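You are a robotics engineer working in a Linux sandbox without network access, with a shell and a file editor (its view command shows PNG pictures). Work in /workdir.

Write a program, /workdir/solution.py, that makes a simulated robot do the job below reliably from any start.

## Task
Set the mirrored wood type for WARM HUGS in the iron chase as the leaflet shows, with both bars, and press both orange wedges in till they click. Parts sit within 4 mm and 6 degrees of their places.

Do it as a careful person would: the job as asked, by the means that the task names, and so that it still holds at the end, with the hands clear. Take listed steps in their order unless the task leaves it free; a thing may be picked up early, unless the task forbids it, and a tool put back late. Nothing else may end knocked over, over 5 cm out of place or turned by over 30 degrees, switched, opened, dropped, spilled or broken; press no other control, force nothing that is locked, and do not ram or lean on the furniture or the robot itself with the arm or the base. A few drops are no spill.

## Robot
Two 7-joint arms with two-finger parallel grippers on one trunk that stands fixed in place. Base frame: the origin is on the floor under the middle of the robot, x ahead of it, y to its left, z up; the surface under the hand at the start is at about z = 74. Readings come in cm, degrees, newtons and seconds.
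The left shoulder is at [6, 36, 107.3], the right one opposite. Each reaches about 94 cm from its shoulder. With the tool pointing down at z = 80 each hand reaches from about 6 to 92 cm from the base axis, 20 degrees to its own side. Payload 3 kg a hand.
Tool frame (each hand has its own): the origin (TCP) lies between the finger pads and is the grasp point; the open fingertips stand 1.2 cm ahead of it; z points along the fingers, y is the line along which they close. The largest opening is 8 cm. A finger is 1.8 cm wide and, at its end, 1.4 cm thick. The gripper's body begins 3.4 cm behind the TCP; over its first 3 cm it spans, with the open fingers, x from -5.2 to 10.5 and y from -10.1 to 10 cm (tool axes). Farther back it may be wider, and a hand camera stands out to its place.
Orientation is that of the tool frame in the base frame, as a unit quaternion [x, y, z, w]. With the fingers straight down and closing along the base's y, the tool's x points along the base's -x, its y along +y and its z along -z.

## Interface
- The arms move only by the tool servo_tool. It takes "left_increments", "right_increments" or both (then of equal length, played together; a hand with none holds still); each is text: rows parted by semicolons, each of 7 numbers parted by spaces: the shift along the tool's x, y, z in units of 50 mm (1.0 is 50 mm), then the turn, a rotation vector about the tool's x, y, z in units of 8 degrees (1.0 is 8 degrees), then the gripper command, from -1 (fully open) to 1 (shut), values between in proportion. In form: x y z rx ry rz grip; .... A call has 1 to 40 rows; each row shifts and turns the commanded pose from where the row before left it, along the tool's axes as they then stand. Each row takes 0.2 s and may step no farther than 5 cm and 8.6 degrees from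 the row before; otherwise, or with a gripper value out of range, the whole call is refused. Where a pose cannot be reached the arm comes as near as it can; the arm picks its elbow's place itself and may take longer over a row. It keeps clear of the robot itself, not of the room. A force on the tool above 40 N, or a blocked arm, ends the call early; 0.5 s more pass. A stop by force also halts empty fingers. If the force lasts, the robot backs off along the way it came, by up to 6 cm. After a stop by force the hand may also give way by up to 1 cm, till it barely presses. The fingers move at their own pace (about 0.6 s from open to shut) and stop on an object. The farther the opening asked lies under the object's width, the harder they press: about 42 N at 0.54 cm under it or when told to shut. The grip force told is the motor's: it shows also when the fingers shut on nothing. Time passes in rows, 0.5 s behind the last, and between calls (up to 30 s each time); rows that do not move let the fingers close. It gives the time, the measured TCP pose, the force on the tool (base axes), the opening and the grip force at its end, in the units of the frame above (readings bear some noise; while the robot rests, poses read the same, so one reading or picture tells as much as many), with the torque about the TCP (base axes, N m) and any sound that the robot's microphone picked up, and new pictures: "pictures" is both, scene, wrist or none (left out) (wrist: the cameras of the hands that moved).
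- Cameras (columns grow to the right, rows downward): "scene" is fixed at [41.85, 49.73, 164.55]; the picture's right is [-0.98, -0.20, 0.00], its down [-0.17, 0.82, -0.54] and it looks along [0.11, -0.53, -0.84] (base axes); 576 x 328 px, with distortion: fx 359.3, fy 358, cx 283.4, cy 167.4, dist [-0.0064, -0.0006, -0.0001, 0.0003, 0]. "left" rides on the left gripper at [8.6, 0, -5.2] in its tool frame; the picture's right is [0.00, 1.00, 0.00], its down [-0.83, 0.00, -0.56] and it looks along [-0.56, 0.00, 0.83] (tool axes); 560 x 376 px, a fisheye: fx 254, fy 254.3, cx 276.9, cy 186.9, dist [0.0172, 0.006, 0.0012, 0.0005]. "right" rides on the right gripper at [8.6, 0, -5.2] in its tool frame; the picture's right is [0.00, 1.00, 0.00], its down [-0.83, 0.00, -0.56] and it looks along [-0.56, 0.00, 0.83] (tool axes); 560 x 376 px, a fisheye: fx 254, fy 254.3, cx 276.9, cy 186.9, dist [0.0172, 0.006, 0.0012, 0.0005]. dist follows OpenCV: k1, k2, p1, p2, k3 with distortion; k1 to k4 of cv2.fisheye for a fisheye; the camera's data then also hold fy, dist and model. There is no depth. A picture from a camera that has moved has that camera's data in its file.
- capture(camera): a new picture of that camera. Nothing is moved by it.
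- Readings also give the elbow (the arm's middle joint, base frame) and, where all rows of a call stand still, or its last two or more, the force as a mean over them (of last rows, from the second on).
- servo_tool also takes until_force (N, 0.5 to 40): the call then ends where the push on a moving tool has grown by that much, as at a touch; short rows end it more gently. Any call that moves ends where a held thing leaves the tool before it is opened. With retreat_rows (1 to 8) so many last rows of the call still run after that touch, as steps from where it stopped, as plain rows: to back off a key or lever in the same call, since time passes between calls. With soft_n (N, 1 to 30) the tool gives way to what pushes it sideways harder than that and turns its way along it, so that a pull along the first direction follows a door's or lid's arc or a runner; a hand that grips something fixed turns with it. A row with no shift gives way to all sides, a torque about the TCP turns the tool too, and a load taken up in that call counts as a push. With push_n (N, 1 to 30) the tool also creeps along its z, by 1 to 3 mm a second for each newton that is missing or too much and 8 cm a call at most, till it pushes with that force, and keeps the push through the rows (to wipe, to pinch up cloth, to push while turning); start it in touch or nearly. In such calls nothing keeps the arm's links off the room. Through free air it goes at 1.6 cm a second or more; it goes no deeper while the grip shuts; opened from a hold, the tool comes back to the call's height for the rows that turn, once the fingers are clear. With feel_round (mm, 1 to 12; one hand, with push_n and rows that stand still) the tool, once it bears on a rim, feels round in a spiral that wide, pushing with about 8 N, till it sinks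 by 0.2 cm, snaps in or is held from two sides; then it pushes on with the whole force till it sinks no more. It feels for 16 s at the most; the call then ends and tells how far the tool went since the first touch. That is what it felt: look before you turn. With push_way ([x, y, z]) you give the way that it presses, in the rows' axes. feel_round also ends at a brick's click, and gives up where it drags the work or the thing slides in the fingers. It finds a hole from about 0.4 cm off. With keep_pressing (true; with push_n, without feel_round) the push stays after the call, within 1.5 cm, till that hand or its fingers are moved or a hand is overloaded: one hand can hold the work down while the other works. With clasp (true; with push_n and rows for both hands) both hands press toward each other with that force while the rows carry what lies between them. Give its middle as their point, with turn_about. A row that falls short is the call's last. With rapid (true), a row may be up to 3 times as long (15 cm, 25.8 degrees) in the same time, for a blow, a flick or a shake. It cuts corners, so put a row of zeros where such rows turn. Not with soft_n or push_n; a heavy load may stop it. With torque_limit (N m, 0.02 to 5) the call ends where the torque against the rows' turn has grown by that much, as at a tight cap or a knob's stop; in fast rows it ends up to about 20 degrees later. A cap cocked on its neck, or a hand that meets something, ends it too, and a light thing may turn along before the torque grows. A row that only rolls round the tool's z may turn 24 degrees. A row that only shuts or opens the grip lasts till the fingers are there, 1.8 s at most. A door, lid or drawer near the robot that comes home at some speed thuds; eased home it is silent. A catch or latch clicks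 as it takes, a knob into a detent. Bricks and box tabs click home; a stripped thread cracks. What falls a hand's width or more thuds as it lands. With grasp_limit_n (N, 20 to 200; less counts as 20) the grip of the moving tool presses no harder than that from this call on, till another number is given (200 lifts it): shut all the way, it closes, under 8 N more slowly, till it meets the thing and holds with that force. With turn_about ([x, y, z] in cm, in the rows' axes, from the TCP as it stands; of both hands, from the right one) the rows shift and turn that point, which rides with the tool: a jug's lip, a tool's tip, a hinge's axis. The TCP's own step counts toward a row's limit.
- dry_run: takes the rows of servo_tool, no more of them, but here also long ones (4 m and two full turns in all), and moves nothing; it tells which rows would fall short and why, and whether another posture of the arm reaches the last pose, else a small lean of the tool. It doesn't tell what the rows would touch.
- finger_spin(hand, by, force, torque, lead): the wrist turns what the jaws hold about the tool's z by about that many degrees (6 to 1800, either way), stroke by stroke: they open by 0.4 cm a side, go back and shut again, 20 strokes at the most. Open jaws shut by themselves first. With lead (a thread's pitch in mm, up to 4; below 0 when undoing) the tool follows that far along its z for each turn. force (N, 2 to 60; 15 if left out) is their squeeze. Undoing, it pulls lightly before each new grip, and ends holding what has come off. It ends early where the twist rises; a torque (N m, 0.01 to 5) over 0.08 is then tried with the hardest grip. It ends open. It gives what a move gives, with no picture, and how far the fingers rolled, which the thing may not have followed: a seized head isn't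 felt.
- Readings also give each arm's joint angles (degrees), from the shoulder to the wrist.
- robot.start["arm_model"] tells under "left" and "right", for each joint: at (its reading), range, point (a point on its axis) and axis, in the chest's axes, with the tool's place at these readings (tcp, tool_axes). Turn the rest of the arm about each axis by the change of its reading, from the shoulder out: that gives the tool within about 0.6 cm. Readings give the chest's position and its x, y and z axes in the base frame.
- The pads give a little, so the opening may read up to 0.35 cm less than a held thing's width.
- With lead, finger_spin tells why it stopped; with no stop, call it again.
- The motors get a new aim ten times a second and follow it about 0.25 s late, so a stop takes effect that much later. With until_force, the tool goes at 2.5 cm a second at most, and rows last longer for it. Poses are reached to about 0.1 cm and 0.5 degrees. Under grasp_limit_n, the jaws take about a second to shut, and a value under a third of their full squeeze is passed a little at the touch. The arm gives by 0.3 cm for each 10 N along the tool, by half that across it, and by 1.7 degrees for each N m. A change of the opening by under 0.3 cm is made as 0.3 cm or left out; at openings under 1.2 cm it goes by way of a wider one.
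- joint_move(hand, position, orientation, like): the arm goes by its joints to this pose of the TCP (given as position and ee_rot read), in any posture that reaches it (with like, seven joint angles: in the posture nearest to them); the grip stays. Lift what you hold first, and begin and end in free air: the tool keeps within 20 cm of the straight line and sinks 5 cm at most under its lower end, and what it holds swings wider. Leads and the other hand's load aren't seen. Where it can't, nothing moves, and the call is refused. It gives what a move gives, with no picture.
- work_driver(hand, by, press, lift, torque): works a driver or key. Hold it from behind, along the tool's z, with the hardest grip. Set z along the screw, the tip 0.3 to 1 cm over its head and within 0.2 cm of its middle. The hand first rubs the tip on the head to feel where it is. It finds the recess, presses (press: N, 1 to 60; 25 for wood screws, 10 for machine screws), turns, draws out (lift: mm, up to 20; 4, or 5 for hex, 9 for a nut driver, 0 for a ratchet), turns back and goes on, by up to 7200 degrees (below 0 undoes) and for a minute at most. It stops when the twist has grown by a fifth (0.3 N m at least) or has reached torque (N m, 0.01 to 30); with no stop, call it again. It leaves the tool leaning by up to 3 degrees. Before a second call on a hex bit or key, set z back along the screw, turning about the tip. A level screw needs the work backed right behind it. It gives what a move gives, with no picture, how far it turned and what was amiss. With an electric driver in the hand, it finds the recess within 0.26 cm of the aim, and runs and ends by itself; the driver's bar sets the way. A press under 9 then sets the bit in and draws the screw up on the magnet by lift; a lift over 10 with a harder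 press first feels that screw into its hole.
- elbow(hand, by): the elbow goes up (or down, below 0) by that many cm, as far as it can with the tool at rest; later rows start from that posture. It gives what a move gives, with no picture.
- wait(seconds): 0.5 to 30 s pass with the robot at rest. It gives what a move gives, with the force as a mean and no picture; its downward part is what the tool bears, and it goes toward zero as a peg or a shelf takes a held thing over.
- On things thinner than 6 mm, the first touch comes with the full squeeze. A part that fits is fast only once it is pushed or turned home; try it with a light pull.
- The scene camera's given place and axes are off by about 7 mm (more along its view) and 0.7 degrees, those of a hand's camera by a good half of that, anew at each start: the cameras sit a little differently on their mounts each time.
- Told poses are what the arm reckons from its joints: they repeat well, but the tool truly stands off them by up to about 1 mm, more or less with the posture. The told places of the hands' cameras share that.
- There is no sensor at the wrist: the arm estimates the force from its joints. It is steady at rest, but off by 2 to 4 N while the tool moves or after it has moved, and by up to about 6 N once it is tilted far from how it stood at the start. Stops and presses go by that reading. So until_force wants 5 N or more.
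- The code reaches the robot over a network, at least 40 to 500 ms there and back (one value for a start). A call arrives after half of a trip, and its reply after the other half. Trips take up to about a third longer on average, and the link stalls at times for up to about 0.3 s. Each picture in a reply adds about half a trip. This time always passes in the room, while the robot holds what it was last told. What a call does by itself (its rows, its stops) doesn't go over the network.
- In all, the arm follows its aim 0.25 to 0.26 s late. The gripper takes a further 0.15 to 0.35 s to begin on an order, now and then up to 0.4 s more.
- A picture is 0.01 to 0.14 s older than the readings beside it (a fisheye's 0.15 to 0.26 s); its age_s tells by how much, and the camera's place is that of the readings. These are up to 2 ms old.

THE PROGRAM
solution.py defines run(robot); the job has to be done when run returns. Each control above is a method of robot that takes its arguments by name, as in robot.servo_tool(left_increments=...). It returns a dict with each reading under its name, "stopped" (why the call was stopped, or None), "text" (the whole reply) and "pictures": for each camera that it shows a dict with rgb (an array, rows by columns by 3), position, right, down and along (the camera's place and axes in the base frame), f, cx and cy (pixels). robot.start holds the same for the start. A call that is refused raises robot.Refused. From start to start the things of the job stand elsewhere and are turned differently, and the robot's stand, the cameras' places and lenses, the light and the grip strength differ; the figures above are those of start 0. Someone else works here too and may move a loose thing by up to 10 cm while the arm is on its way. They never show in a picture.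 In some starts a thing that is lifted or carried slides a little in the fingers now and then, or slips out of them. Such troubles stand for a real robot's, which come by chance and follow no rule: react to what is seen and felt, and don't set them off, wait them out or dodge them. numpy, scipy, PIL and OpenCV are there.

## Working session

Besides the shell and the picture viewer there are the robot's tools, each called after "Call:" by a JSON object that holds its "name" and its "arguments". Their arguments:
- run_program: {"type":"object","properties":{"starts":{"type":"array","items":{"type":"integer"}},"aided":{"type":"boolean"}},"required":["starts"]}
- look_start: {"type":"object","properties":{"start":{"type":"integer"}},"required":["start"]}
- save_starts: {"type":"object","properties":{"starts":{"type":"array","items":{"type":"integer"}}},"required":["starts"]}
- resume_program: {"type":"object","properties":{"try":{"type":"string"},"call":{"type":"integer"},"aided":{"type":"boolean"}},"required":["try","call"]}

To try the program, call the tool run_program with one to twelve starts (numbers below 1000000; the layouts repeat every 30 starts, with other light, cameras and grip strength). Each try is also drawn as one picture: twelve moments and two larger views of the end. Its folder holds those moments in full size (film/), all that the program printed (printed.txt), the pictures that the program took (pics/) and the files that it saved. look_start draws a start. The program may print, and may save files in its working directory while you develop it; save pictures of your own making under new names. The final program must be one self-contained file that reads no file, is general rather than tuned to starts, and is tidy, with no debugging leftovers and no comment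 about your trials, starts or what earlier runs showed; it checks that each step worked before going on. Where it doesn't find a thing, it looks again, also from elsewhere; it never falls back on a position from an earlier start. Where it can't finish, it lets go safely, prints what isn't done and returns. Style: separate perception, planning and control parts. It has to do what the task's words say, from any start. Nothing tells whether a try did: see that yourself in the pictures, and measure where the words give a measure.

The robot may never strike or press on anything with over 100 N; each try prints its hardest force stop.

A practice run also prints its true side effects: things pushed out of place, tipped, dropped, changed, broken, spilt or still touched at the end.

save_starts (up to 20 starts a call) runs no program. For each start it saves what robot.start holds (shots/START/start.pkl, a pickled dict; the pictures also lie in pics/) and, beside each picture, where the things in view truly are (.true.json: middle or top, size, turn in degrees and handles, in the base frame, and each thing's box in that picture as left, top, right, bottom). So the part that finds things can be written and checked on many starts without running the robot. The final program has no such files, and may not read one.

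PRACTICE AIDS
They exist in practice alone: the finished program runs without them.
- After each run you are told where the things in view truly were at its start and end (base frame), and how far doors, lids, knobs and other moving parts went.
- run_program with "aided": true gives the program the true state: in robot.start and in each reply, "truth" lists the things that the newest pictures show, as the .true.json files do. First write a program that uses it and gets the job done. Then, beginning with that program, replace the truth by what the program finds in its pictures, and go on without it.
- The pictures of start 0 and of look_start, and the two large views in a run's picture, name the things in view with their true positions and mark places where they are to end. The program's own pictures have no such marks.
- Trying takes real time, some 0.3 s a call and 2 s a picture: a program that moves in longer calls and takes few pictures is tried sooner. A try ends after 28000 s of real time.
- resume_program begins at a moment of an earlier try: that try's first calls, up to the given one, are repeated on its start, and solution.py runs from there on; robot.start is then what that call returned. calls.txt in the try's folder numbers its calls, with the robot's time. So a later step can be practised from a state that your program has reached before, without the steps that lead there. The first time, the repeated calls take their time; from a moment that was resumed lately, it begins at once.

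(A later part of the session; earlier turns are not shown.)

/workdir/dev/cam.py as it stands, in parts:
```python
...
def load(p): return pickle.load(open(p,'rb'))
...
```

Call:
{"name": "run_program", "arguments": {"starts": [0,2,25,5,11,22,16,29], "aided": true}}

```text
start 0: the program ran to its end; ended at 528 s after 339 calls; force stops 0; side effects: none; picture: runs/014_start0/film.png
truly, at the start (base frame, cm): letter w block middle [66.3, -24.0, 75.8], turned -86.0 degrees; letter a block middle [60.9, 17.8, 75.8], turned 177.0 degrees; letter r block middle [40.1, -25.6, 75.8], turned -43.0 degrees; letter m block middle [43.2, 0.2, 75.8], turned 117.0 degrees; heart block middle [71.1, 19.5, 75.8], turned 174.0 degrees; brown reglet bar middle [39.2, 12.5, 75.4], turned 105.0 degrees; fir block middle [53.4, -29.4, 75.8], turned -111.0 degrees; letter h block middle [52.0, 11.1, 75.8], turned 145.0 degrees; letter u block middle [70.3, -13.7, 75.8], turned 5.0 degrees; letter g block middle [74.6, 28.6, 75.5], turned 21.0 degrees; letter s block middle [78.8, -29.4, 75.2], turned -173.0 degrees; snowflake block middle [48.7, -14.6, 75.8], turned 88.0 degrees; blue foot stick middle [65.4, -36.4, 75.4], turned 173.0 degrees; orange quoin wedge middle [45.6, 27.5, 75.3], turned -119.0 degrees; orange quoin wedge middle [40.8, -5.5, 75.3], turned -151.0 degrees; green project board middle [55.8, -2.0, 74.3], turned -90.0 degrees
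truly, at the end (base frame, cm): letter w block middle [64.1, -7.6, 76.2], turned -90.0 degrees; letter a block middle [64.1, -4.0, 76.2], turned -90.0 degrees; letter r block middle [64.1, -1.2, 76.2], turned -90.0 degrees; letter m block middle [64.1, 1.9, 76.2], turned -90.0 degrees; heart block middle [64.1, 4.8, 76.2], turned -90.0 degrees; brown reglet bar middle [61.7, -2.0, 75.8], turned 90.0 degrees; fir block middle [53.4, -29.4, 75.8], turned -111.0 degrees; letter h block middle [59.3, -6.1, 76.2], turned 90.0 degrees; letter u block middle [59.3, -3.4, 76.2], turned -90.0 degrees; letter g block middle [59.3, -0.8, 76.2], turned -90.0 degrees; letter s block middle [59.3, 1.6, 76.2], turned -90.0 degrees; snowflake block middle [59.3, 4.3, 76.2], turned 90.0 degrees; blue foot stick middle [65.4, -36.4, 75.4], turned 173.0 degrees; orange quoin wedge middle [45.6, 27.5, 75.3], turned -119.0 degrees; orange quoin wedge middle [40.8, -5.5, 75.3], turned -151.0 degrees; green project board middle [55.8, -2.0, 74.3], turned -90.0 degrees
U: stopped in row 12 (left hand): the arm was blocked; the commanded pose is now the measured one
U: stopped in row 3 (left hand): the arm was blocked; the commanded pose is now the measured one
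U: stopped in row 2 (left hand): the arm was blocked; the commanded pose is now the measured one
fir: stopped in row 11 (left hand): the arm was blocked (forearm on something outside); the commanded pose is now the measured one
fir: stopped in row 2 (left hand): the arm was blocked (forearm on something outside); the commanded pose is now the measured one
fir: stopped in row 2 (left hand): the arm was blocked (forearm on something outside); the commanded pose is now the measured one
fir: stopped in row 2 (left hand): the arm was blocked (forearm on something outside); the commanded pose is now the measured one
fir: stopped in row 2 (left hand): the arm was blocked (forearm on something outside); the commanded pose is now the measured one
fir: stopped in row 2 (left hand): the arm was blocked; the commanded pose is now the measured one
fir: stopped in row 2 (left hand): the arm was blocked (forearm on something outside); the commanded pose is now the measured one
Stopped: stopped in row 1 (left hand): the arm was blocked; the commanded pose is now the measured one
Stopped: stopped in row 2 (left hand): the arm was blocked (forearm on something outside); the commanded pose is now the measured one
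Not done: the fir is not set; the foot stick is not set; the left wedge is not set; the right wedge is not set; the wedges have not both clicked

start 2: the program ran to its end; ended at 1170 s after 676 calls; force stops 0; side effects: none; picture: runs/014_start2/film.png
truly, at the start (base frame, cm): letter w block middle [76.3, -12.5, 75.8], turned -98.0 degrees; letter a block middle [75.6, 40.2, 75.8], turned -161.0 degrees; letter r block middle [55.4, -6.4, 75.8], turned 153.0 degrees; letter m block middle [56.7, 41.9, 75.8], turned 63.0 degrees; heart block middle [76.1, 25.6, 75.8], turned 102.0 degrees; brown reglet bar middle [57.2, 22.4, 75.4], turned 168.0 degrees; fir block middle [65.2, -26.8, 75.8], turned 7.0 degrees; letter h block middle [49.7, 33.0, 75.8], turned -151.0 degrees; letter u block middle [73.7, -4.8, 75.8], turned 127.0 degrees; letter g block middle [76.7, 12.9, 75.8], turned 15.0 degrees; letter s block middle [66.4, -19.5, 75.8], turned 109.0 degrees; snowflake block middle [43.9, 8.6, 75.8], turned -126.0 degrees; blue foot stick middle [40.9, -3.2, 74.6], turned 81.0 degrees; orange quoin wedge middle [44.4, 20.1, 75.3], turned -178.0 degrees; orange quoin wedge middle [50.5, 7.3, 75.3], turned 131.0 degrees; green project board middle [60.8, 8.0, 74.3], turned -90.0 degrees
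truly, at the end (base frame, cm): letter w block middle [69.2, 2.5, 76.2], turned -91.0 degrees; letter a block middle [69.3, 6.0, 76.2], turned -91.0 degrees; letter r block middle [69.3, 8.8, 76.2], turned -91.0 degrees; letter m block middle [69.3, 11.9, 76.2], turned -91.0 degrees; heart block middle [69.3, 14.8, 76.2], turned -91.0 degrees; brown reglet bar middle [66.9, 8.2, 75.8], turned 89.0 degrees; fir block middle [64.4, 1.4, 76.2], turned -91.0 degrees; letter h block middle [64.4, 4.0, 76.2], turned -91.0 degrees; letter u block middle [64.5, 6.7, 76.2], turned -91.0 degrees; letter g block middle [64.5, 9.3, 76.2], turned -91.0 degrees; letter s block middle [64.5, 11.7, 76.2], turned -91.0 degrees; snowflake block middle [64.5, 14.3, 76.2], turned -91.0 degrees; blue foot stick middle [62.1, 8.2, 75.8], turned 89.0 degrees; orange quoin wedge middle [60.6, 12.4, 76.1], turned -90.0 degrees; orange quoin wedge middle [55.9, 6.3, 75.3], turned 90.0 degrees
left wedge: the left wedge does not go in
right wedge: the right wedge sits badly in the fingers
right wedge: the right wedge sits badly in the fingers
right wedge: the right wedge sits badly in the fingers
right wedge: the right wedge sits badly in the fingers
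Stopped: the right wedge could not be set
Not done: the right wedge is not set; the wedges have not both clicked

start 25: the program ran to its end; ended at 996 s after 634 calls; force stops 0; side effects: none; picture: runs/014_start25/film.png
truly, at the start (base frame, cm): letter w block middle [72.2, -27.1, 75.8], turned -163.0 degrees; letter a block middle [66.7, 35.8, 75.8], turned 65.0 degrees; letter r block middle [40.5, -17.5, 75.8], turned 50.0 degrees; letter m block middle [55.2, 37.8, 75.8], turned 19.0 degrees; heart block middle [66.2, 22.0, 75.8], turned 97.0 degrees; brown reglet bar middle [36.3, 22.4, 74.6], turned 84.0 degrees; fir block middle [60.4, -11.8, 75.8], turned -154.0 degrees; letter h block middle [52.0, 17.4, 75.8], turned 42.0 degrees; letter u block middle [71.1, -11.2, 75.8], turned 61.0 degrees; letter g block middle [68.7, 26.1, 75.8], turned -84.0 degrees; letter s block middle [65.3, -17.7, 75.8], turned 86.0 degrees; snowflake block middle [48.7, 37.0, 75.8], turned 130.0 degrees; blue foot stick middle [42.5, 8.8, 75.4], turned 91.0 degrees; orange quoin wedge middle [45.2, 30.1, 75.3], turned -169.0 degrees; orange quoin wedge middle [49.4, -13.1, 75.3], turned -73.0 degrees; iron chase middle [60.3, 3.0, 75.4], turned -90.0 degrees
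truly, at the end (base frame, cm): letter w block middle [64.2, -2.5, 76.2], turned -90.0 degrees; letter a block middle [64.2, 1.0, 76.2], turned -90.0 degrees; letter r block middle [64.2, 3.8, 76.2], turned -90.0 degrees; letter m block middle [64.2, 6.9, 76.2], turned -90.0 degrees; heart block middle [64.2, 9.8, 76.2], turned -90.0 degrees; brown reglet bar middle [61.8, 3.1, 75.8], turned 90.0 degrees; fir block middle [59.4, -3.5, 76.2], turned -90.0 degrees; letter h block middle [59.4, -1.1, 76.2], turned -90.0 degrees; letter u block middle [59.4, 1.6, 76.2], turned -90.0 degrees; letter g block middle [59.4, 4.2, 76.2], turned -90.0 degrees; letter s block middle [59.4, 6.6, 76.2], turned -90.0 degrees; snowflake block middle [59.4, 9.3, 76.2], turned 90.0 degrees; blue foot stick middle [57.0, 3.0, 75.8], turned 90.0 degrees; orange quoin wedge middle [55.5, 7.3, 76.0], turned -89.0 degrees; orange quoin wedge middle [55.5, -1.1, 76.0], turned 91.0 degrees
snowflake: stopped in row 3 (left hand): the held thing left the tool; the commanded pose is now the measured one
left wedge: the left wedge does not go in
The form is set and locked.

start 5: the program ran to its end; ended at 969 s after 555 calls; force stops 0; side effects: none; picture: runs/014_start5/film.png
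truly, at the start (base frame, cm): letter w block middle [88.8, -28.7, 75.2], turned 172.0 degrees; letter a block middle [77.9, 27.1, 75.8], turned -52.0 degrees; letter r block middle [55.8, -15.2, 75.8], turned -87.0 degrees; letter m block middle [63.0, 13.4, 75.8], turned -99.0 degrees; heart block middle [69.9, 17.9, 75.8], turned -54.0 degrees; brown reglet bar middle [45.9, 26.2, 75.4], turned 106.0 degrees; fir block middle [50.6, -26.6, 75.8], turned -16.0 degrees; letter h block middle [65.7, 29.0, 75.8], turned -32.0 degrees; letter u block middle [67.3, -26.0, 75.8], turned 17.0 degrees; letter g block middle [76.4, 19.3, 75.8], turned 88.0 degrees; letter s block middle [75.5, -5.1, 75.8], turned -119.0 degrees; snowflake block middle [58.5, 35.1, 75.6], turned 148.0 degrees; blue foot stick middle [47.6, 4.3, 75.4], turned 129.0 degrees; orange quoin wedge middle [56.1, 19.3, 75.3], turned -104.0 degrees; orange quoin wedge middle [57.0, -23.1, 75.3], turned 100.0 degrees; green project board middle [60.8, -2.0, 74.3], turned -90.0 degrees
truly, at the end (base frame, cm): letter w block middle [69.2, -7.5, 76.2], turned -90.0 degrees; letter a block middle [69.2, -4.0, 76.2], turned -90.0 degrees; letter r block middle [69.2, -1.2, 76.2], turned -90.0 degrees; letter m block middle [69.2, 1.9, 76.2], turned -90.0 degrees; heart block middle [69.2, 4.8, 76.2], turned -90.0 degrees; brown reglet bar middle [66.8, -1.8, 75.8], turned 90.0 degrees; fir block middle [64.4, -8.6, 76.2], turned -90.0 degrees; letter h block middle [64.4, -6.0, 76.2], turned -90.0 degrees; letter u block middle [64.4, -3.3, 76.2], turned -90.0 degrees; letter g block middle [64.4, -0.7, 76.2], turned -90.0 degrees; letter s block middle [64.4, 1.7, 76.2], turned -90.0 degrees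; snowflake block middle [64.4, 4.3, 76.2], turned 90.0 degrees; blue foot stick middle [62.0, -1.8, 75.8], turned 90.0 degrees; orange quoin wedge middle [60.6, 2.3, 76.0], turned 91.0 degrees; orange quoin wedge middle [60.6, -6.1, 76.0], turned 90.0 degrees
right wedge: stopped in row 4 (right hand): the held thing left the tool; the commanded pose is now the measured one
The form is set and locked.

start 11: the program ran to its end; ended at 1461 s after 958 calls; force stops 0; side effects: none; picture: runs/014_start11/film.png
truly, at the start (base frame, cm): letter w block middle [82.5, -16.4, 75.8], turned 100.0 degrees; letter a block middle [80.7, 42.8, 75.8], turned -24.0 degrees; letter r block middle [69.0, -6.3, 75.8], turned -99.0 degrees; letter m block middle [52.9, 39.7, 75.8], turned -93.0 degrees; heart block middle [74.0, 28.7, 75.8], turned -152.0 degrees; brown reglet bar middle [52.7, 30.1, 75.4], turned 161.0 degrees; fir block middle [67.0, -22.6, 75.8], turned -157.0 degrees; letter h block middle [67.5, 45.5, 75.8], turned 10.0 degrees; letter u block middle [80.3, 13.1, 75.8], turned -11.0 degrees; letter g block middle [72.9, 43.2, 75.8], turned -113.0 degrees; letter s block middle [80.6, -10.3, 75.8], turned -79.0 degrees; snowflake block middle [61.2, 48.6, 75.8], turned -16.0 degrees; blue foot stick middle [62.4, -12.0, 75.4], turned -1.0 degrees; orange quoin wedge middle [60.1, 10.2, 75.3], turned 27.0 degrees; orange quoin wedge middle [46.6, 4.0, 74.7], turned 79.0 degrees; green project board middle [65.8, 13.0, 74.3], turned -90.0 degrees
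truly, at the end (base frame, cm): letter w block middle [74.1, 7.4, 76.2], turned -90.0 degrees; letter a block middle [74.1, 11.0, 76.2], turned -90.0 degrees; letter r block middle [74.1, 13.8, 76.2], turned -90.0 degrees; letter m block middle [74.1, 16.9, 76.2], turned -90.0 degrees; heart block middle [74.1, 19.8, 76.2], turned -90.0 degrees; brown reglet bar middle [71.7, 13.1, 75.8], turned 90.0 degrees; fir block middle [69.3, 6.4, 76.2], turned -90.0 degrees; letter h block middle [69.3, 8.9, 76.2], turned -90.0 degrees; letter u block middle [69.3, 11.6, 76.2], turned -90.0 degrees; letter g block middle [69.3, 14.2, 76.2], turned -90.0 degrees; letter s block middle [69.3, 16.6, 76.2], turned -90.0 degrees; snowflake block middle [69.3, 19.3, 76.2], turned -90.0 degrees; blue foot stick middle [66.9, 13.0, 75.8], turned -90.0 degrees; orange quoin wedge middle [60.1, 10.2, 75.3], turned 27.0 degrees; orange quoin wedge middle [46.6, 4.0, 74.7], turned 79.0 degrees
W: the W is not to be made out
left wedge: the left wedge is not to be seen
left wedge: the left wedge is not to be seen
left wedge: the left wedge is not to be seen
left wedge: the left wedge is not to be seen
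left wedge: the left wedge is not to be seen
left wedge: the left wedge is not to be seen
left wedge: the left wedge is not to be seen
left wedge: the left wedge is not to be seen
left wedge: the left wedge is not to be seen
left wedge: the left wedge is not to be seen
left wedge: the left wedge is not to be seen
left wedge: the left wedge is not to be seen
left wedge: the left wedge is not to be seen
left wedge: the left wedge is not to be seen
Stopped: the left wedge could not be set
Not done: the left wedge is not set; the right wedge is not set; the wedges have not both clicked

start 22: the program ran to its end; ended at 1366 s after 713 calls; force stops 0; side effects: none; picture: runs/014_start22/film.png
truly, at the start (base frame, cm): letter w block middle [78.0, -24.7, 75.8], turned -91.0 degrees; letter a block middle [84.4, 35.2, 75.5], turned -93.0 degrees; letter r block middle [61.4, -23.6, 75.8], turned 9.0 degrees; letter m block middle [59.3, 33.4, 75.8], turned -77.0 degrees; heart block middle [78.3, 40.8, 75.8], turned -33.0 degrees; brown reglet bar middle [54.5, 13.9, 75.4], turned 95.0 degrees; fir block middle [66.3, -5.8, 75.8], turned 106.0 degrees; letter h block middle [61.2, 42.9, 75.8], turned -180.0 degrees; letter u block middle [87.2, -22.5, 75.2], turned 154.0 degrees; letter g block middle [77.2, 26.7, 75.8], turned -104.0 degrees; letter s block middle [74.7, -8.2, 75.8], turned 95.0 degrees; snowflake block middle [49.6, 18.1, 75.8], turned -141.0 degrees; blue foot stick middle [50.8, -15.4, 75.4], turned -84.0 degrees; orange quoin wedge middle [66.0, 45.2, 75.0], turned 151.0 degrees; orange quoin wedge middle [55.6, -15.3, 75.3], turned -130.0 degrees; green project board middle [65.8, 8.0, 74.3], turned -90.0 degrees
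truly, at the end (base frame, cm): letter w block middle [78.0, -24.7, 75.8], turned -91.0 degrees; letter a block middle [84.4, 35.2, 75.5], turned -93.0 degrees; letter r block middle [74.1, 8.7, 76.2], turned -90.0 degrees; letter m block middle [74.1, 11.8, 76.2], turned -90.0 degrees; heart block middle [74.1, 14.7, 76.2], turned -90.0 degrees; brown reglet bar middle [54.5, 13.9, 75.4], turned 95.0 degrees; fir block middle [66.3, -5.8, 75.8], turned 106.0 degrees; letter h block middle [61.2, 42.9, 75.8], turned -180.0 degrees; letter u block middle [87.2, -22.5, 75.2], turned 154.0 degrees; letter g block middle [77.2, 26.7, 75.8], turned -104.0 degrees; letter s block middle [74.7, -8.2, 75.8], turned 95.0 degrees; snowflake block middle [49.6, 18.1, 75.8], turned -141.0 degrees; blue foot stick middle [50.8, -15.4, 75.4], turned -84.0 degrees; orange quoin wedge middle [66.0, 45.2, 74.9], turned 152.0 degrees; orange quoin wedge middle [55.6, -15.3, 75.3], turned -130.0 degrees
A: the A is not to be seen
A: the A is not to be seen
A: the A is not to be seen
A: the A is not to be seen
A: the A is not to be seen
A: the A is not to be seen
A: the A is not to be seen
A: the A is not to be seen
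A: the A is not to be seen
A: the A is not to be seen
A: the A is not to be seen
A: the A is not to be seen
A: the A is not to be seen
A: the A is not to be seen
Stopped: the A could not be set
Not done: the A is not set; the W is not set; the reglet is not set; the snowflake is not set; the S is not set; the G is not set; the U is not set; the H is not set; the fir is not set; the foot stick is not set; the left wedge is not set; the right wedge is not set; the wedges have not both clicked

start 16: the program ran to its end; ended at 1310 s after 941 calls; force stops 0; side effects: none; picture: runs/014_start16/film.png
truly, at the start (base frame, cm): letter w block middle [60.4, -23.5, 75.8], turned -172.0 degrees; letter a block middle [71.8, 27.5, 75.2], turned -27.0 degrees; letter r block middle [47.6, -34.2, 75.8], turned -107.0 degrees; letter m block middle [33.2, 23.6, 75.8], turned 151.0 degrees; heart block middle [61.1, 4.7, 75.8], turned -65.0 degrees; brown reglet bar middle [30.7, 6.1, 75.4], turned -99.0 degrees; fir block middle [31.7, -14.1, 75.8], turned 28.0 degrees; letter h block middle [43.4, 32.4, 75.8], turned -41.0 degrees; letter u block middle [53.0, -16.2, 75.8], turned -180.0 degrees; letter g block middle [55.3, 10.5, 75.8], turned 84.0 degrees; letter s block middle [64.9, -28.2, 75.5], turned 90.0 degrees; snowflake block middle [47.6, 16.9, 75.8], turned 94.0 degrees; blue foot stick middle [35.8, -13.5, 75.4], turned -88.0 degrees; orange quoin wedge middle [45.5, 22.3, 75.3], turned -60.0 degrees; orange quoin wedge middle [43.2, -18.4, 75.3], turned 24.0 degrees; iron chase middle [50.3, -2.0, 75.4], turned -90.0 degrees
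truly, at the end (base frame, cm): letter w block middle [54.4, -7.5, 76.2], turned -90.0 degrees; letter a block middle [54.3, -4.0, 76.2], turned -90.0 degrees; letter r block middle [54.3, -1.2, 76.2], turned -90.0 degrees; letter m block middle [54.3, 1.9, 76.2], turned -90.0 degrees; heart block middle [54.3, 4.8, 76.2], turned -90.0 degrees; brown reglet bar middle [51.9, -1.8, 75.8], turned -90.0 degrees; fir block middle [49.6, -8.7, 76.2], turned -89.0 degrees; letter h block middle [49.5, -6.1, 76.2], turned -89.0 degrees; letter u block middle [49.5, -3.4, 76.2], turned -89.0 degrees; letter g block middle [49.5, -0.8, 76.2], turned -89.0 degrees; letter s block middle [49.4, 1.6, 76.2], turned -89.0 degrees; snowflake block middle [49.4, 4.3, 76.2], turned 91.0 degrees; blue foot stick middle [47.1, -2.0, 75.8], turned -89.0 degrees; orange quoin wedge middle [45.5, 22.3, 75.3], turned -60.0 degrees; orange quoin wedge middle [43.2, -18.4, 75.3], turned 24.0 degrees
U: the U is not to be seen
U: the U is not to be seen
U: the U is not to be seen
U: the U is not to be seen
U: the U is not to be seen
U: the U is not to be seen
U: the U is not to be seen
U: the U is not to be seen
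U: the U is not to be seen
U: the U is not to be seen
U: the U is not to be seen
U: the U is not to be seen
U: the U is not to be seen
Stopped: the U could not be set
Not done: the U is not set; the left wedge is not set; the right wedge is not set; the wedges have not both clicked

start 29: the program ran to its end; ended at 565 s after 350 calls; force stops 0; side effects: pressed on wallx+ with the arm or base; picture: runs/014_start29/film.png
truly, at the start (base frame, cm): letter w block middle [77.5, -27.5, 75.8], turned -34.0 degrees; letter a block middle [83.2, 22.6, 75.2], turned 143.0 degrees; letter r block middle [46.3, -3.1, 75.8], turned -79.0 degrees; letter m block middle [65.4, 21.8, 75.8], turned 11.0 degrees; heart block middle [70.6, 30.3, 75.8], turned -169.0 degrees; brown reglet bar middle [50.8, 9.5, 75.4], turned -88.0 degrees; fir block middle [63.8, -16.8, 75.8], turned 2.0 degrees; letter h block middle [53.7, 32.0, 75.8], turned 35.0 degrees; letter u block middle [75.1, -8.7, 75.8], turned -7.0 degrees; letter g block middle [74.3, 20.4, 75.8], turned -64.0 degrees; letter s block middle [71.8, -21.7, 75.8], turned 121.0 degrees; snowflake block middle [42.2, 9.8, 75.5], turned 79.0 degrees; blue foot stick middle [55.9, -36.0, 75.4], turned 6.0 degrees; orange quoin wedge middle [57.8, 19.8, 75.3], turned 62.0 degrees; orange quoin wedge middle [44.8, 2.9, 75.3], turned -42.0 degrees; iron chase middle [65.3, -2.0, 75.4], turned -90.0 degrees
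truly, at the end (base frame, cm): letter w block middle [69.1, -7.6, 76.2], turned -90.0 degrees; letter a block middle [69.1, -4.1, 76.2], turned -90.0 degrees; letter r block middle [69.1, -1.3, 76.2], turned -90.0 degrees; letter m block middle [69.1, 1.8, 76.2], turned -90.0 degrees; heart block middle [69.1, 4.7, 76.2], turned -90.0 degrees; brown reglet bar middle [66.7, -1.9, 75.8], turned -90.0 degrees; fir block middle [63.8, -16.8, 75.8], turned 2.0 degrees; letter h block middle [53.7, 32.0, 75.8], turned 35.0 degrees; letter u block middle [75.1, -8.7, 75.8], turned -7.0 degrees; letter g block middle [74.3, 20.4, 75.8], turned -64.0 degrees; letter s block middle [64.3, 0.8, 76.2], turned -90.0 degrees; snowflake block middle [64.3, 4.2, 76.2], turned 90.0 degrees; blue foot stick middle [55.9, -36.0, 75.4], turned 7.0 degrees; orange quoin wedge middle [57.8, 19.8, 75.3], turned 62.0 degrees; orange quoin wedge middle [44.8, 2.9, 75.3], turned -42.0 degrees
S: there is no way to take the S
S: there is no way to take the S
S: there is no way to take the S
S: stopped in row 12 (left hand): the arm was blocked; the commanded pose is now the measured one
S: there is no way to take the S
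S: stopped in row 11 (left hand): the arm was blocked; the commanded pose is now the measured one
S: stopped in row 2 (left hand): the arm was blocked; the commanded pose is now the measured one
S: stopped in row 2 (left hand): the arm was blocked; the commanded pose is now the measured one
S: there is no way to take the S
S: stopped in row 13 (left hand): the arm was blocked (forearm on something outside); the commanded pose is now the measured one
S: stopped in row 2 (left hand): the arm was blocked (forearm on something outside); the commanded pose is now the measured one
S: stopped in row 2 (left hand): the arm was blocked; the commanded pose is now the measured one
S: there is no way to take the S
Stopped: the S could not be set
Stopped: stopped in row 13 (left hand): the arm was blocked; the commanded pose is now the measured one
Not done: the S is not set; the G is not set; the U is not set; the H is not set; the fir is not set; the foot stick is not set; the left wedge is not set; the right wedge is not set; the wedges have not both clicked
```

```bash
cd /workdir; ls runs/014_start29 | grep -v pkl; head -c 600 runs/014_start29/calls.txt; echo; grep -B8 -A6 -m1 'blocked' runs/014_start29/log.txt | cut -c1-210; echo; grep -B6 -A8 -m1 'blocked' runs/014_start0/log.txt | cut -c1-210; python - <<'E'
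import pickle
d=pickle.load(open('/workdir/shots/0/start.pkl','rb'))
import json
print(d['arm_model']['left'])
E
```

```text
calls.txt
film
film.png
log.txt
pics
printed.txt
solution.py
1 2.4 s servo_tool
2 4.0 s servo_tool
3 5.6 s servo_tool
4 6.3 s servo_tool
5 8.0 s servo_tool
6 8.8 s servo_tool
7 10.8 s servo_tool
8 12.4 s servo_tool
9 13.2 s servo_tool
10 14.9 s servo_tool
11 15.7 s servo_tool
12 17.8 s servo_tool
13 22.4 s servo_tool
14 23.2 s servo_tool
15 24.6 s servo_tool
16 25.4 s servo_tool
17 28.8 s servo_tool
18 29.6 s servo_tool
19 30.9 s servo_tool
20 31.7 s servo_tool
21 34.1 s servo_tool
22 34.9 s servo_tool
23 37.4 s servo_tool
24 38.2 s servo_tool
25 39.5 s servo_tool
26 40.3 s servo_tool
27 42.1 s servo_tool
28 45.3 s servo_tool
29 46.3 s servo_tool
30 49.
 499.6    . r [ 40. -42. 100.] [ 0.11 -0.05 -0.01] 0.2 F [-0.1 -0.7 -0.3] w 7.99    
 503.0    . l [64.32  0.31 82.81] [ 0.18  0.1  -0.16] 0.5 F [-1.3  0.5 -1.5] w 7.99    
 503.7    . l [64.49  0.4  82.66] [ 0.03  0.03 -0.  ] 0.5 F [-1.4  0.2 -1.5] w 7.99    
 503.7 view 68 left
 503.7 SIGHT S 0.97 15.56 [64.33  0.76 76.06] -90.31 0.01 vs truth [ 0.03 -0.04 -0.04] yaw -0.3 tilt 0/0 [0.97, 0.9]
 503.7 SETBACK S there is no way to take the S
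 505.4    . l [64.49  0.4  82.66] [ 0.03  0.03 -0.  ] 0.5 F [-1.4  0.2 -1.4] w 7.99    
 506.2    . l [64.49  0.4  83.02] [ 0.02  0.03 -0.03] 0.5 F [ 0.4 -0.7 -1.1] w 7.99    
 509.8    . l [ 40.  42. 100.] [ 5.4  -9.55 -3.65] 19.7 F [-0.7 -2.1 -2.4] w 7.99  stopped in row 12 (left hand): the arm was blocked; the commanded pose is now the measured one  
 509.8 SETBACK S stopped in row 12 (left hand): the arm was blocked; the commanded pose is now the measured one
 510.6    . l [45.4  32.45 96.35] [-0.04  0.    0.01] 0.1 F [ 0.2 -0.7 -3.1] w 7.99    
 511.4    . l [45.4  32.45 96.35] [-0.04  0.    0.  ] 0.1 F [ 0.2 -0.6 -3.1] w 7.99    
 514.7    . l [64.33  0.76 82.56] [0.17 0.06 0.03] 0.3 F [-1.7  0.4 -2.1] w 7.99    
 515.5    . l [64.48  0.81 82.59] [ 0.04  0.01 -0.03] 0.4 F [-0.7  0.1 -2.5] w 7.99    
 515.5 view 69 left

 430.4    . l [59.29 -0.78 82.9 ] [-0.01  0.05  0.04] 0.6 F [ 1.8  0.2 -0.6] w 4.00    
 431.7    . l [59.29 -0.76 82.64] [ 0.03 -0.03  0.1 ] 0.6 F [ 1.5  1.1 -0.1] w 8.00    
 432.5    . l [59.3  -0.77 82.67] [ 0.02 -0.02  0.07] 0.6 F [ 1.5  1.  -0.2] w 8.00    
 432.5 view 57 left
 432.5 chase [ 0.02 -0.03 -0.  ] 0.01 0.85
 432.5 SET G 0.89 [-0.02 -0.32  0.  ] [ 0.02 -0.03  0.08] vs truth [0.05 0.02 0.04] yaw -0.9 tilt 0/0
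 436.6    . l [ 40.  42. 100.] [  5.18 -11.53  -4.48] 19.2 F [0.4 0.  0.6] w 8.00  stopped in row 12 (left hand): the arm was blocked; the commanded pose is now the measured one  
 436.6 SETBACK U stopped in row 12 (left hand): the arm was blocked; the commanded pose is now the measured one
 437.4    . l [45.18 30.47 95.52] [-0.01 -0.01  0.  ] 0.0 F [0.3 0.  0.6] w 8.00    
 438.1    . l [45.18 30.47 95.52] [ 0.   -0.01  0.01] 0.0 F [0.2 0.  0.6] w 8.00    
 440.2    . l [ 40.  42. 100.] [ 3.79 -8.55 -3.28] 14.4 F [ 0.9  1.7 -0.4] w 8.00  stopped in row 3 (left hand): the arm was blocked; the commanded pose is now the measured one  
 440.2 SETBACK U stopped in row 3 (left hand): the arm was blocked; the commanded pose is now the measured one
 441.0    . l [43.79 33.45 96.72] [ 0.03 -0.01 -0.03] 0.0 F [ 1.   1.4 -0.1] w 8.00    
 441.8    . l [43.79 33.45 96.72] [ 0.03 -0.03 -0.02] 0.0 F [ 1.   1.3 -0.1] w 8.00    
 443.5    . l [ 40.  42. 100.] [ 3.64 -8.42 -3.19] 14.2 F [ 0.4  0.3 -0.1] w 8.00  stopped in row 2 (left hand): the arm was blocked; the commanded pose is now the measured one  
{'at': [25.72, -1.28, 9.18, 130.49, 0.34, 50.73, 34.73], 'range': [[-164.0, 164.0], [-99.0, 99.0], [-164.0, 164.0], [6.0, 174.0], [-164.0, 164.0], [-33.0, 179.0], [-209.0, 119.0]], 'point': [[6.0, 36.0, 0.0], [6.0, 36.0, 0.0], [5.37, 36.31, 31.59], [12.13, 31.59, 31.77], [40.84, 11.64, 13.88], [40.84, 11.64, 13.88], [48.08, 6.62, 3.18]], 'axis': [[0.0, 0.0, -1.0], [0.434, 0.9009, 0.0], [0.0201, -0.0097, -0.9998], [0.5721, 0.8202, 0.0036], [-0.6366, 0.4413, 0.6324], [0.569, 0.8224, -0.0011], [0.0001, 0.0013, 1.0]], 'slides': [False, False, False, False, False, False, False], 'tcp': [48.08, 6.6, -6.82], 'tool_axes': [[-1.0, -0.0009, 0.0001], [-0.0009, 1.0, -0.0013], [-0.0001, -0.0013, -1.0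]]}
```

View /workdir/runs/014_start29/film.png

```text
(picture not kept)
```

```bash
cd /workdir && wc -l src/*.py && cat src/00_head.py src/10_geometry.py src/20_kit.py src/22_shapes.py
```

```text
   14 src/00_head.py
  123 src/10_geometry.py
   23 src/20_kit.py
   64 src/21_glyphs.py
  139 src/22_shapes.py
  312 src/30_view.py
   88 src/31_fixtures.py
  241 src/32_parts.py
  153 src/33_bench.py
  318 src/40_plan.py
   45 src/45_debug.py
  103 src/50_control.py
  392 src/60_job.py
 2015 total
"""Sets the wood type for WARM HUGS in the iron chase and locks it with the two wedges.

Lengths are in cm and angles in degrees.  The file has five parts: the geometry of
the kit, perception, planning, control, and the job that ties them together.
"""
import itertools

import cv2
import numpy as np
from numpy.lib.stride_tricks import sliding_window_view
from scipy.optimize import linear_sum_assignment
from scipy.spatial import ConvexHull
from scipy.spatial.transform import Rotation


# =============================================================================
# Geometry
# =============================================================================

X, Y, Z = np.eye(3)


def vec(*values):
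    return np.array(values, float)


def unit(v):
    return v / (np.linalg.norm(v, axis=-1, keepdims=True) + 1e-12)


def turn(axis, angle):
    return Rotation.from_rotvec(np.asarray(axis, float) * np.radians(angle)).as_matrix()


def turn_vector(matrix):
    return Rotation.from_matrix(matrix).as_rotvec(degrees=True)


def angle_between(a, b):
    return float(np.degrees(np.arccos(np.clip(unit(a) @ unit(b), -1, 1))))


def misturn(a, b):
    """The angle between two orientations."""
    return float(np.degrees(np.arccos(np.clip((np.sum(a * b) - 1) / 2, -1, 1))))


def heading(v):
    return float(np.degrees(np.arctan2(v[1], v[0])))


def wrap(angle, period=360):
    return (angle + period / 2) % period - period / 2


def corners(size):
    return np.array(list(itertools.product((-0.5, 0.5), repeat=3))) * size


class Pose:
    """A rigid placement; the columns of R are its axes."""

    def __init__(self, p=(0, 0, 0), R=None):
        self.p = np.array(p, float)
        self.R = np.eye(3) if R is None else np.array(R, float)

    def __matmul__(self, other):
        if isinstance(other, Pose):
            return Pose(self.R @ other.p + self.p, self.R @ other.R)
        return np.asarray(other, float) @ self.R.T + self.p

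    def inverse(self):
        return Pose(-self.R.T @ self.p, self.R.T)

    def shifted(self, by):
        return Pose(self.p + by, self.R)

    def at_height(self, z):
        return Pose((self.p[0], self.p[1], z), self.R)

    def nudged(self, step):
        """Shifted by step[:3] and turned about its origin by step[3:] (radians)."""
        return Pose(self.p + step[:3], Rotation.from_rotvec(step[3:]).as_matrix() @ self.R)


class Box:
    def __init__(self, pose, size):
        self.pose, self.size = pose, np.array(size, float)

    def moved(self, frame):
        return Box(frame @ self.pose, self.size)

    def corners(self):
        return self.pose @ corners(self.size)

    def grown(self, margin):
        return Box(self.pose, self.size + 2 * np.asarray(margin))

    def covers(self, points, margin=0.0):
        """Which of the points lie over or under this box."""
        local = self.pose.inverse() @ points
        return (np.abs(local[..., :2]) < self.size[:2] / 2 + margin).all(-1)

    def blocks(self, eye, points):
        """Which of the points this box hides from the eye."""
        start = (eye - self.pose.p) @ self.pose.R
        way = (points - eye) @ self.pose.R + 1e-9
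        a, b = (-self.size / 2 - start) / way, (self.size / 2 - start) / way
        enter, leave = np.minimum(a, b).max(-1), np.maximum(a, b).min(-1)
        return (enter < leave) & (enter > 0) & (enter < 0.995)


def span(x, y, z):
    """The box between these limits on each axis."""
    limits = np.array([x, y, z], float)
    return Box(Pose(limits.mean(1)), np.ptp(limits, axis=1))


def top_of(box):
    return box.pose.p[2] + box.size[2] / 2


def gap(boxes, others):
    """A lower bound of the distance between two sets of boxes, below zero where they overlap."""
    (here, a, size_a), (there, b, size_b) = (
        [np.array(column) for column in zip(*((box.pose.p, box.pose.R.T, box.size) for box in group))]
        for group in (boxes, others))
    a, b = np.broadcast_arrays(a[:, None], b[None])
    crossed = np.cross(a[:, :, :, None], b[:, :, None]).reshape(*a.shape[:2], 9, 3)
    crossed = np.where(np.linalg.norm(crossed, axis=-1, keepdims=True) > 1e-3, unit(crossed), a[:, :, :1])
    axes = np.concatenate([a, b, crossed], axis=2)
    reach = sum((np.abs(axes @ frame.swapaxes(-1, -2)) * size[..., None, :]).sum(-1)
                for frame, size in ((a, size_a[:, None]), (b, size_b[None]))) / 2
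    apart = np.abs((axes * (there[None] - here[:, None])[:, :, None]).sum(-1))
    return float((apart - reach).max(-1).min())


# =============================================================================
# The kit and the form on the leaflet
#
# A part's x is its width or length, its y points to the head of the form and its z up.
# The chase's origin is the middle of its bed; its x points to the head rail.
# =============================================================================

DEPTH, BODY, RELIEF = 3.6, 2.1, 0.2
BAR = (15.4, 1.2, 1.7)
RAIL, BED, BOARD = 1.2, 0.4, 0.6
TABLE_HEIGHT = 74.0  # roughly, until it has been felt
INNER, OUTER = (5.6, 7.8), (6.9, 9.1)
RIBS = (-6.35, -2.05, 2.05, 6.35)

# The rows from left to right, as the type lies mirrored in the chase, with their widths.
FIRST_ROW = {"heart": 2.2, "M": 3.6, "R": 2.6, "A": 3.0, "W": 4.0}
SECOND_ROW = {"snowflake": 3.2, "S": 2.1, "G": 2.7, "U": 2.5, "H": 2.9, "fir": 2.0}

LEAFLET_SIZE, LEAFLET_LEAN = (42.0, 31.0), 31.0
LEAFLET_PANEL = (8.6, 6.2)
LEAFLET_PANELS = [(14.7, 19.2), (4.7, 19.2), (-5.2, 19.2), (-15.4, 19.2),
                  (14.7, 5.9), (4.7, 5.9), (-5.2, 7.2), (-15.4, 6.5)]

def edge_samples(a, b, first, second, step=0.25, margin=0.15):
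    """Rows of point, direction and the two faces' normals along the edge from a to b."""
    a, b = np.asarray(a, float), np.asarray(b, float)
    length = np.linalg.norm(b - a)
    count = max(1, int(round((length - 2 * margin) / step)) + 1)
    along = np.linspace(margin, length - margin, count) if count > 1 else vec(length / 2)
    way = (b - a) / length
    return np.hstack([a + along[:, None] * way, np.tile(np.r_[way, first, second], (count, 1))])


def solid_edges(vertices):
    planes = np.unique(ConvexHull(vertices).equations.round(6) + 0.0, axis=0)
    touching = np.abs(vertices @ planes[:, :3].T + planes[:, 3]) < 1e-4
    rows = []
    for i, j in itertools.combinations(range(len(planes)), 2):
        ends = vertices[touching[:, i] & touching[:, j]]
        if len(ends) == 2:
            rows.append(edge_samples(*ends, planes[i, :3], planes[j, :3]))
    return np.vstack(rows)


def outline_edges(loops, height):
    rows = []
    for index, loop in enumerate(loops):
        after = np.roll(loop, -1, axis=0)
        area = np.sum(loop[:, 0] * after[:, 1] - loop[:, 1] * after[:, 0])
        outward = np.sign(area) * (1 if index == 0 else -1)
        for a, b in zip(loop, after):
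            if np.linalg.norm(b - a) > 0.12:
                side = unit(np.cross(np.r_[b - a, 0], Z)) * outward
                rows.append(edge_samples((*a, height), (*b, height), Z, side, 0.2, 0.08))
    return np.vstack(rows)


class Shape:
    """A convex part: its corners, its edges and, on a block, the raised glyph.

    Its twins are the turns that leave it looking the same, its stances the ways it can lie.
    """

    def __init__(self, kind, colour, vertices, twins, stances, glyph=None):
        self.kind, self.colour, self.vertices = kind, colour, vertices
        self.twins, self.stances = [np.eye(3), *twins], [np.eye(3), *stances]
        self.size = np.ptp(vertices, axis=0)
        self.edges = solid_edges(vertices)
        self.solids = [Box(Pose(), self.size)]
        self.loops = []
        if glyph:
            self.loops = [np.array([pair.split(",") for pair in loop.split()], float) / 100
                          for loop in glyph.split("/")]
            self.outline = outline_edges(self.loops, BODY / 2 + RELIEF)
            limits = zip(self.loops[0].min(0), self.loops[0].max(0))
            self.solids.append(span(*limits, (BODY / 2, BODY / 2 + RELIEF)))

    def solids_at(self, pose):
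        return [box.moved(pose) for box in self.solids]

    def resting(self, place, R, ground):
        """The pose with these axes whose lowest corner touches the ground."""
        return Pose((place[0], place[1], ground - (self.vertices @ R.T)[:, 2].min()), R)

    def levelled(self, R):
        """The orientation nearest to R in which the part lies on a level surface."""
        lying = [turn(Z, heading((R @ twin.T @ stance.T)[:, 0])) @ stance @ twin
                 for stance in self.stances for twin in self.twins]
        return min(lying, key=lambda other: misturn(other, R))

    def twin_near(self, pose, R):
        """The same placement, described with the axes that are nearest to R."""
        return Pose(pose.p, min((pose.R @ twin for twin in self.twins), key=lambda other: misturn(other, R)))


ABOUT_FACE, UPSIDE_DOWN = turn(Z, 180), turn(X, 180)
FALLEN = [turn(X, 90), turn(X, -90), turn(Y, 90), turn(Y, -90), UPSIDE_DOWN]
BLOCKS = {name: Shape("block", "wood", corners((width, DEPTH, BODY)),
                      [ABOUT_FACE] if name in ("H", "snowflake") else [], FALLEN, GLYPHS[name])
          for name, width in {**FIRST_ROW, **SECOND_ROW}.items()}
BARS = {name: Shape("bar", colour, corners(BAR), [ABOUT_FACE, UPSIDE_DOWN, turn(Y, 180)], [turn(X, 90)])
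        for name, colour in (("reglet", "brown"), ("foot stick", "blue"))}
WEDGE_CORNERS = np.array([(x, side * half, z) for x in (-1.8, 1.8) for side in (-1, 1)
                          for half, z in ((0.7, 1.0), (0.7, -0.1), (0.4, -1.0))])
WEDGE = Shape("wedge", "orange", WEDGE_CORNERS, [ABOUT_FACE], [turn(X, 90), turn(X, 72), UPSIDE_DOWN])
WEDGES = ["left wedge", "right wedge"]
SHAPES = {**BLOCKS, **BARS, **dict.fromkeys(WEDGES, WEDGE)}


def lay_out_form():
    """Each part's place in the chase, in the order of the leaflet's steps."""
    places, upright = {}, turn(Z, -90)
    head = INNER[0]
    for row, bar in ((FIRST_ROW, "reglet"), (SECOND_ROW, "foot stick")):
        left = INNER[1]
        for name, width in row.items():
            places[name] = Pose((head - DEPTH / 2, left - width / 2, BODY / 2), upright)
            left -= width
        places[bar] = Pose((head - DEPTH - BAR[1] / 2, 0, BAR[2] / 2), upright)
        head -= DEPTH + BAR[1]
    for name, y in zip(WEDGES, (np.mean(RIBS[2:]), np.mean(RIBS[:2]))):
        places[name] = Pose(((head - INNER[0]) / 2, y, WEDGE.size[2] / 2), upright)
    return places


def chase_model():
    """The solids of the chase and the upper edges of its rails."""
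    (ix, iy), (ox, oy) = INNER, OUTER
    solids = [span((-ox, ox), (-oy, oy), (-BED, 0))]
    solids += [span((-ix, 0.6 - ix), (y - 0.23, y + 0.23), (0, RAIL)) for y in RIBS]
    edges = []
    for s in (-1, 1):
        solids += [span((s * ix, s * ox), (-oy, oy), (0, RAIL)),
                   span((-ox, ox), (s * iy, s * oy), (0, RAIL))]
        for x, y, out in ((ox, oy, s), (ix, iy, -s)):
            edges += [edge_samples((s * x, -y, RAIL), (s * x, y, RAIL), Z, out * X, 0.4),
                      edge_samples((-x, s * y, RAIL), (x, s * y, RAIL), Z, out * Y, 0.4)]
    return solids, np.vstack(edges)


PLACES = lay_out_form()
CHASE_SOLIDS, CHASE_EDGES = chase_model()

HAND_BODY = [span((-2.3, 2.3), (-10.2, 10.2), (-11, -3.4)),
             span((2.3, 9.4), (-2.5, 2.5), (-11, -4.8)),
             span((9.4, 11.2), (-2.5, 2.5), (-11, -6.0)),
             span((-5.3, -2.3), (-5, 5), (-11, -4.5)),
             span((-7, 7), (-7, 7), (-30, -11))]
TIP, FINGER_WIDTH, FINGER_THICKNESS = 1.2, 1.8, 1.4


def finger_solids(opening):
    half = opening / 2
    return [box for s in (-1, 1) for box in (
        span((-FINGER_WIDTH / 2, FINGER_WIDTH / 2), (s * half, s * (half + FINGER_THICKNESS + 0.05)), (-0.6, TIP)),
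        span((-1.2, 1.2), (s * (half + 0.3), s * (half + 2.9)), (-3.4, -0.6)))]


def hand_solids(tool, opening):
    return [box.moved(tool) for box in finger_solids(opening) + HAND_BODY]
```

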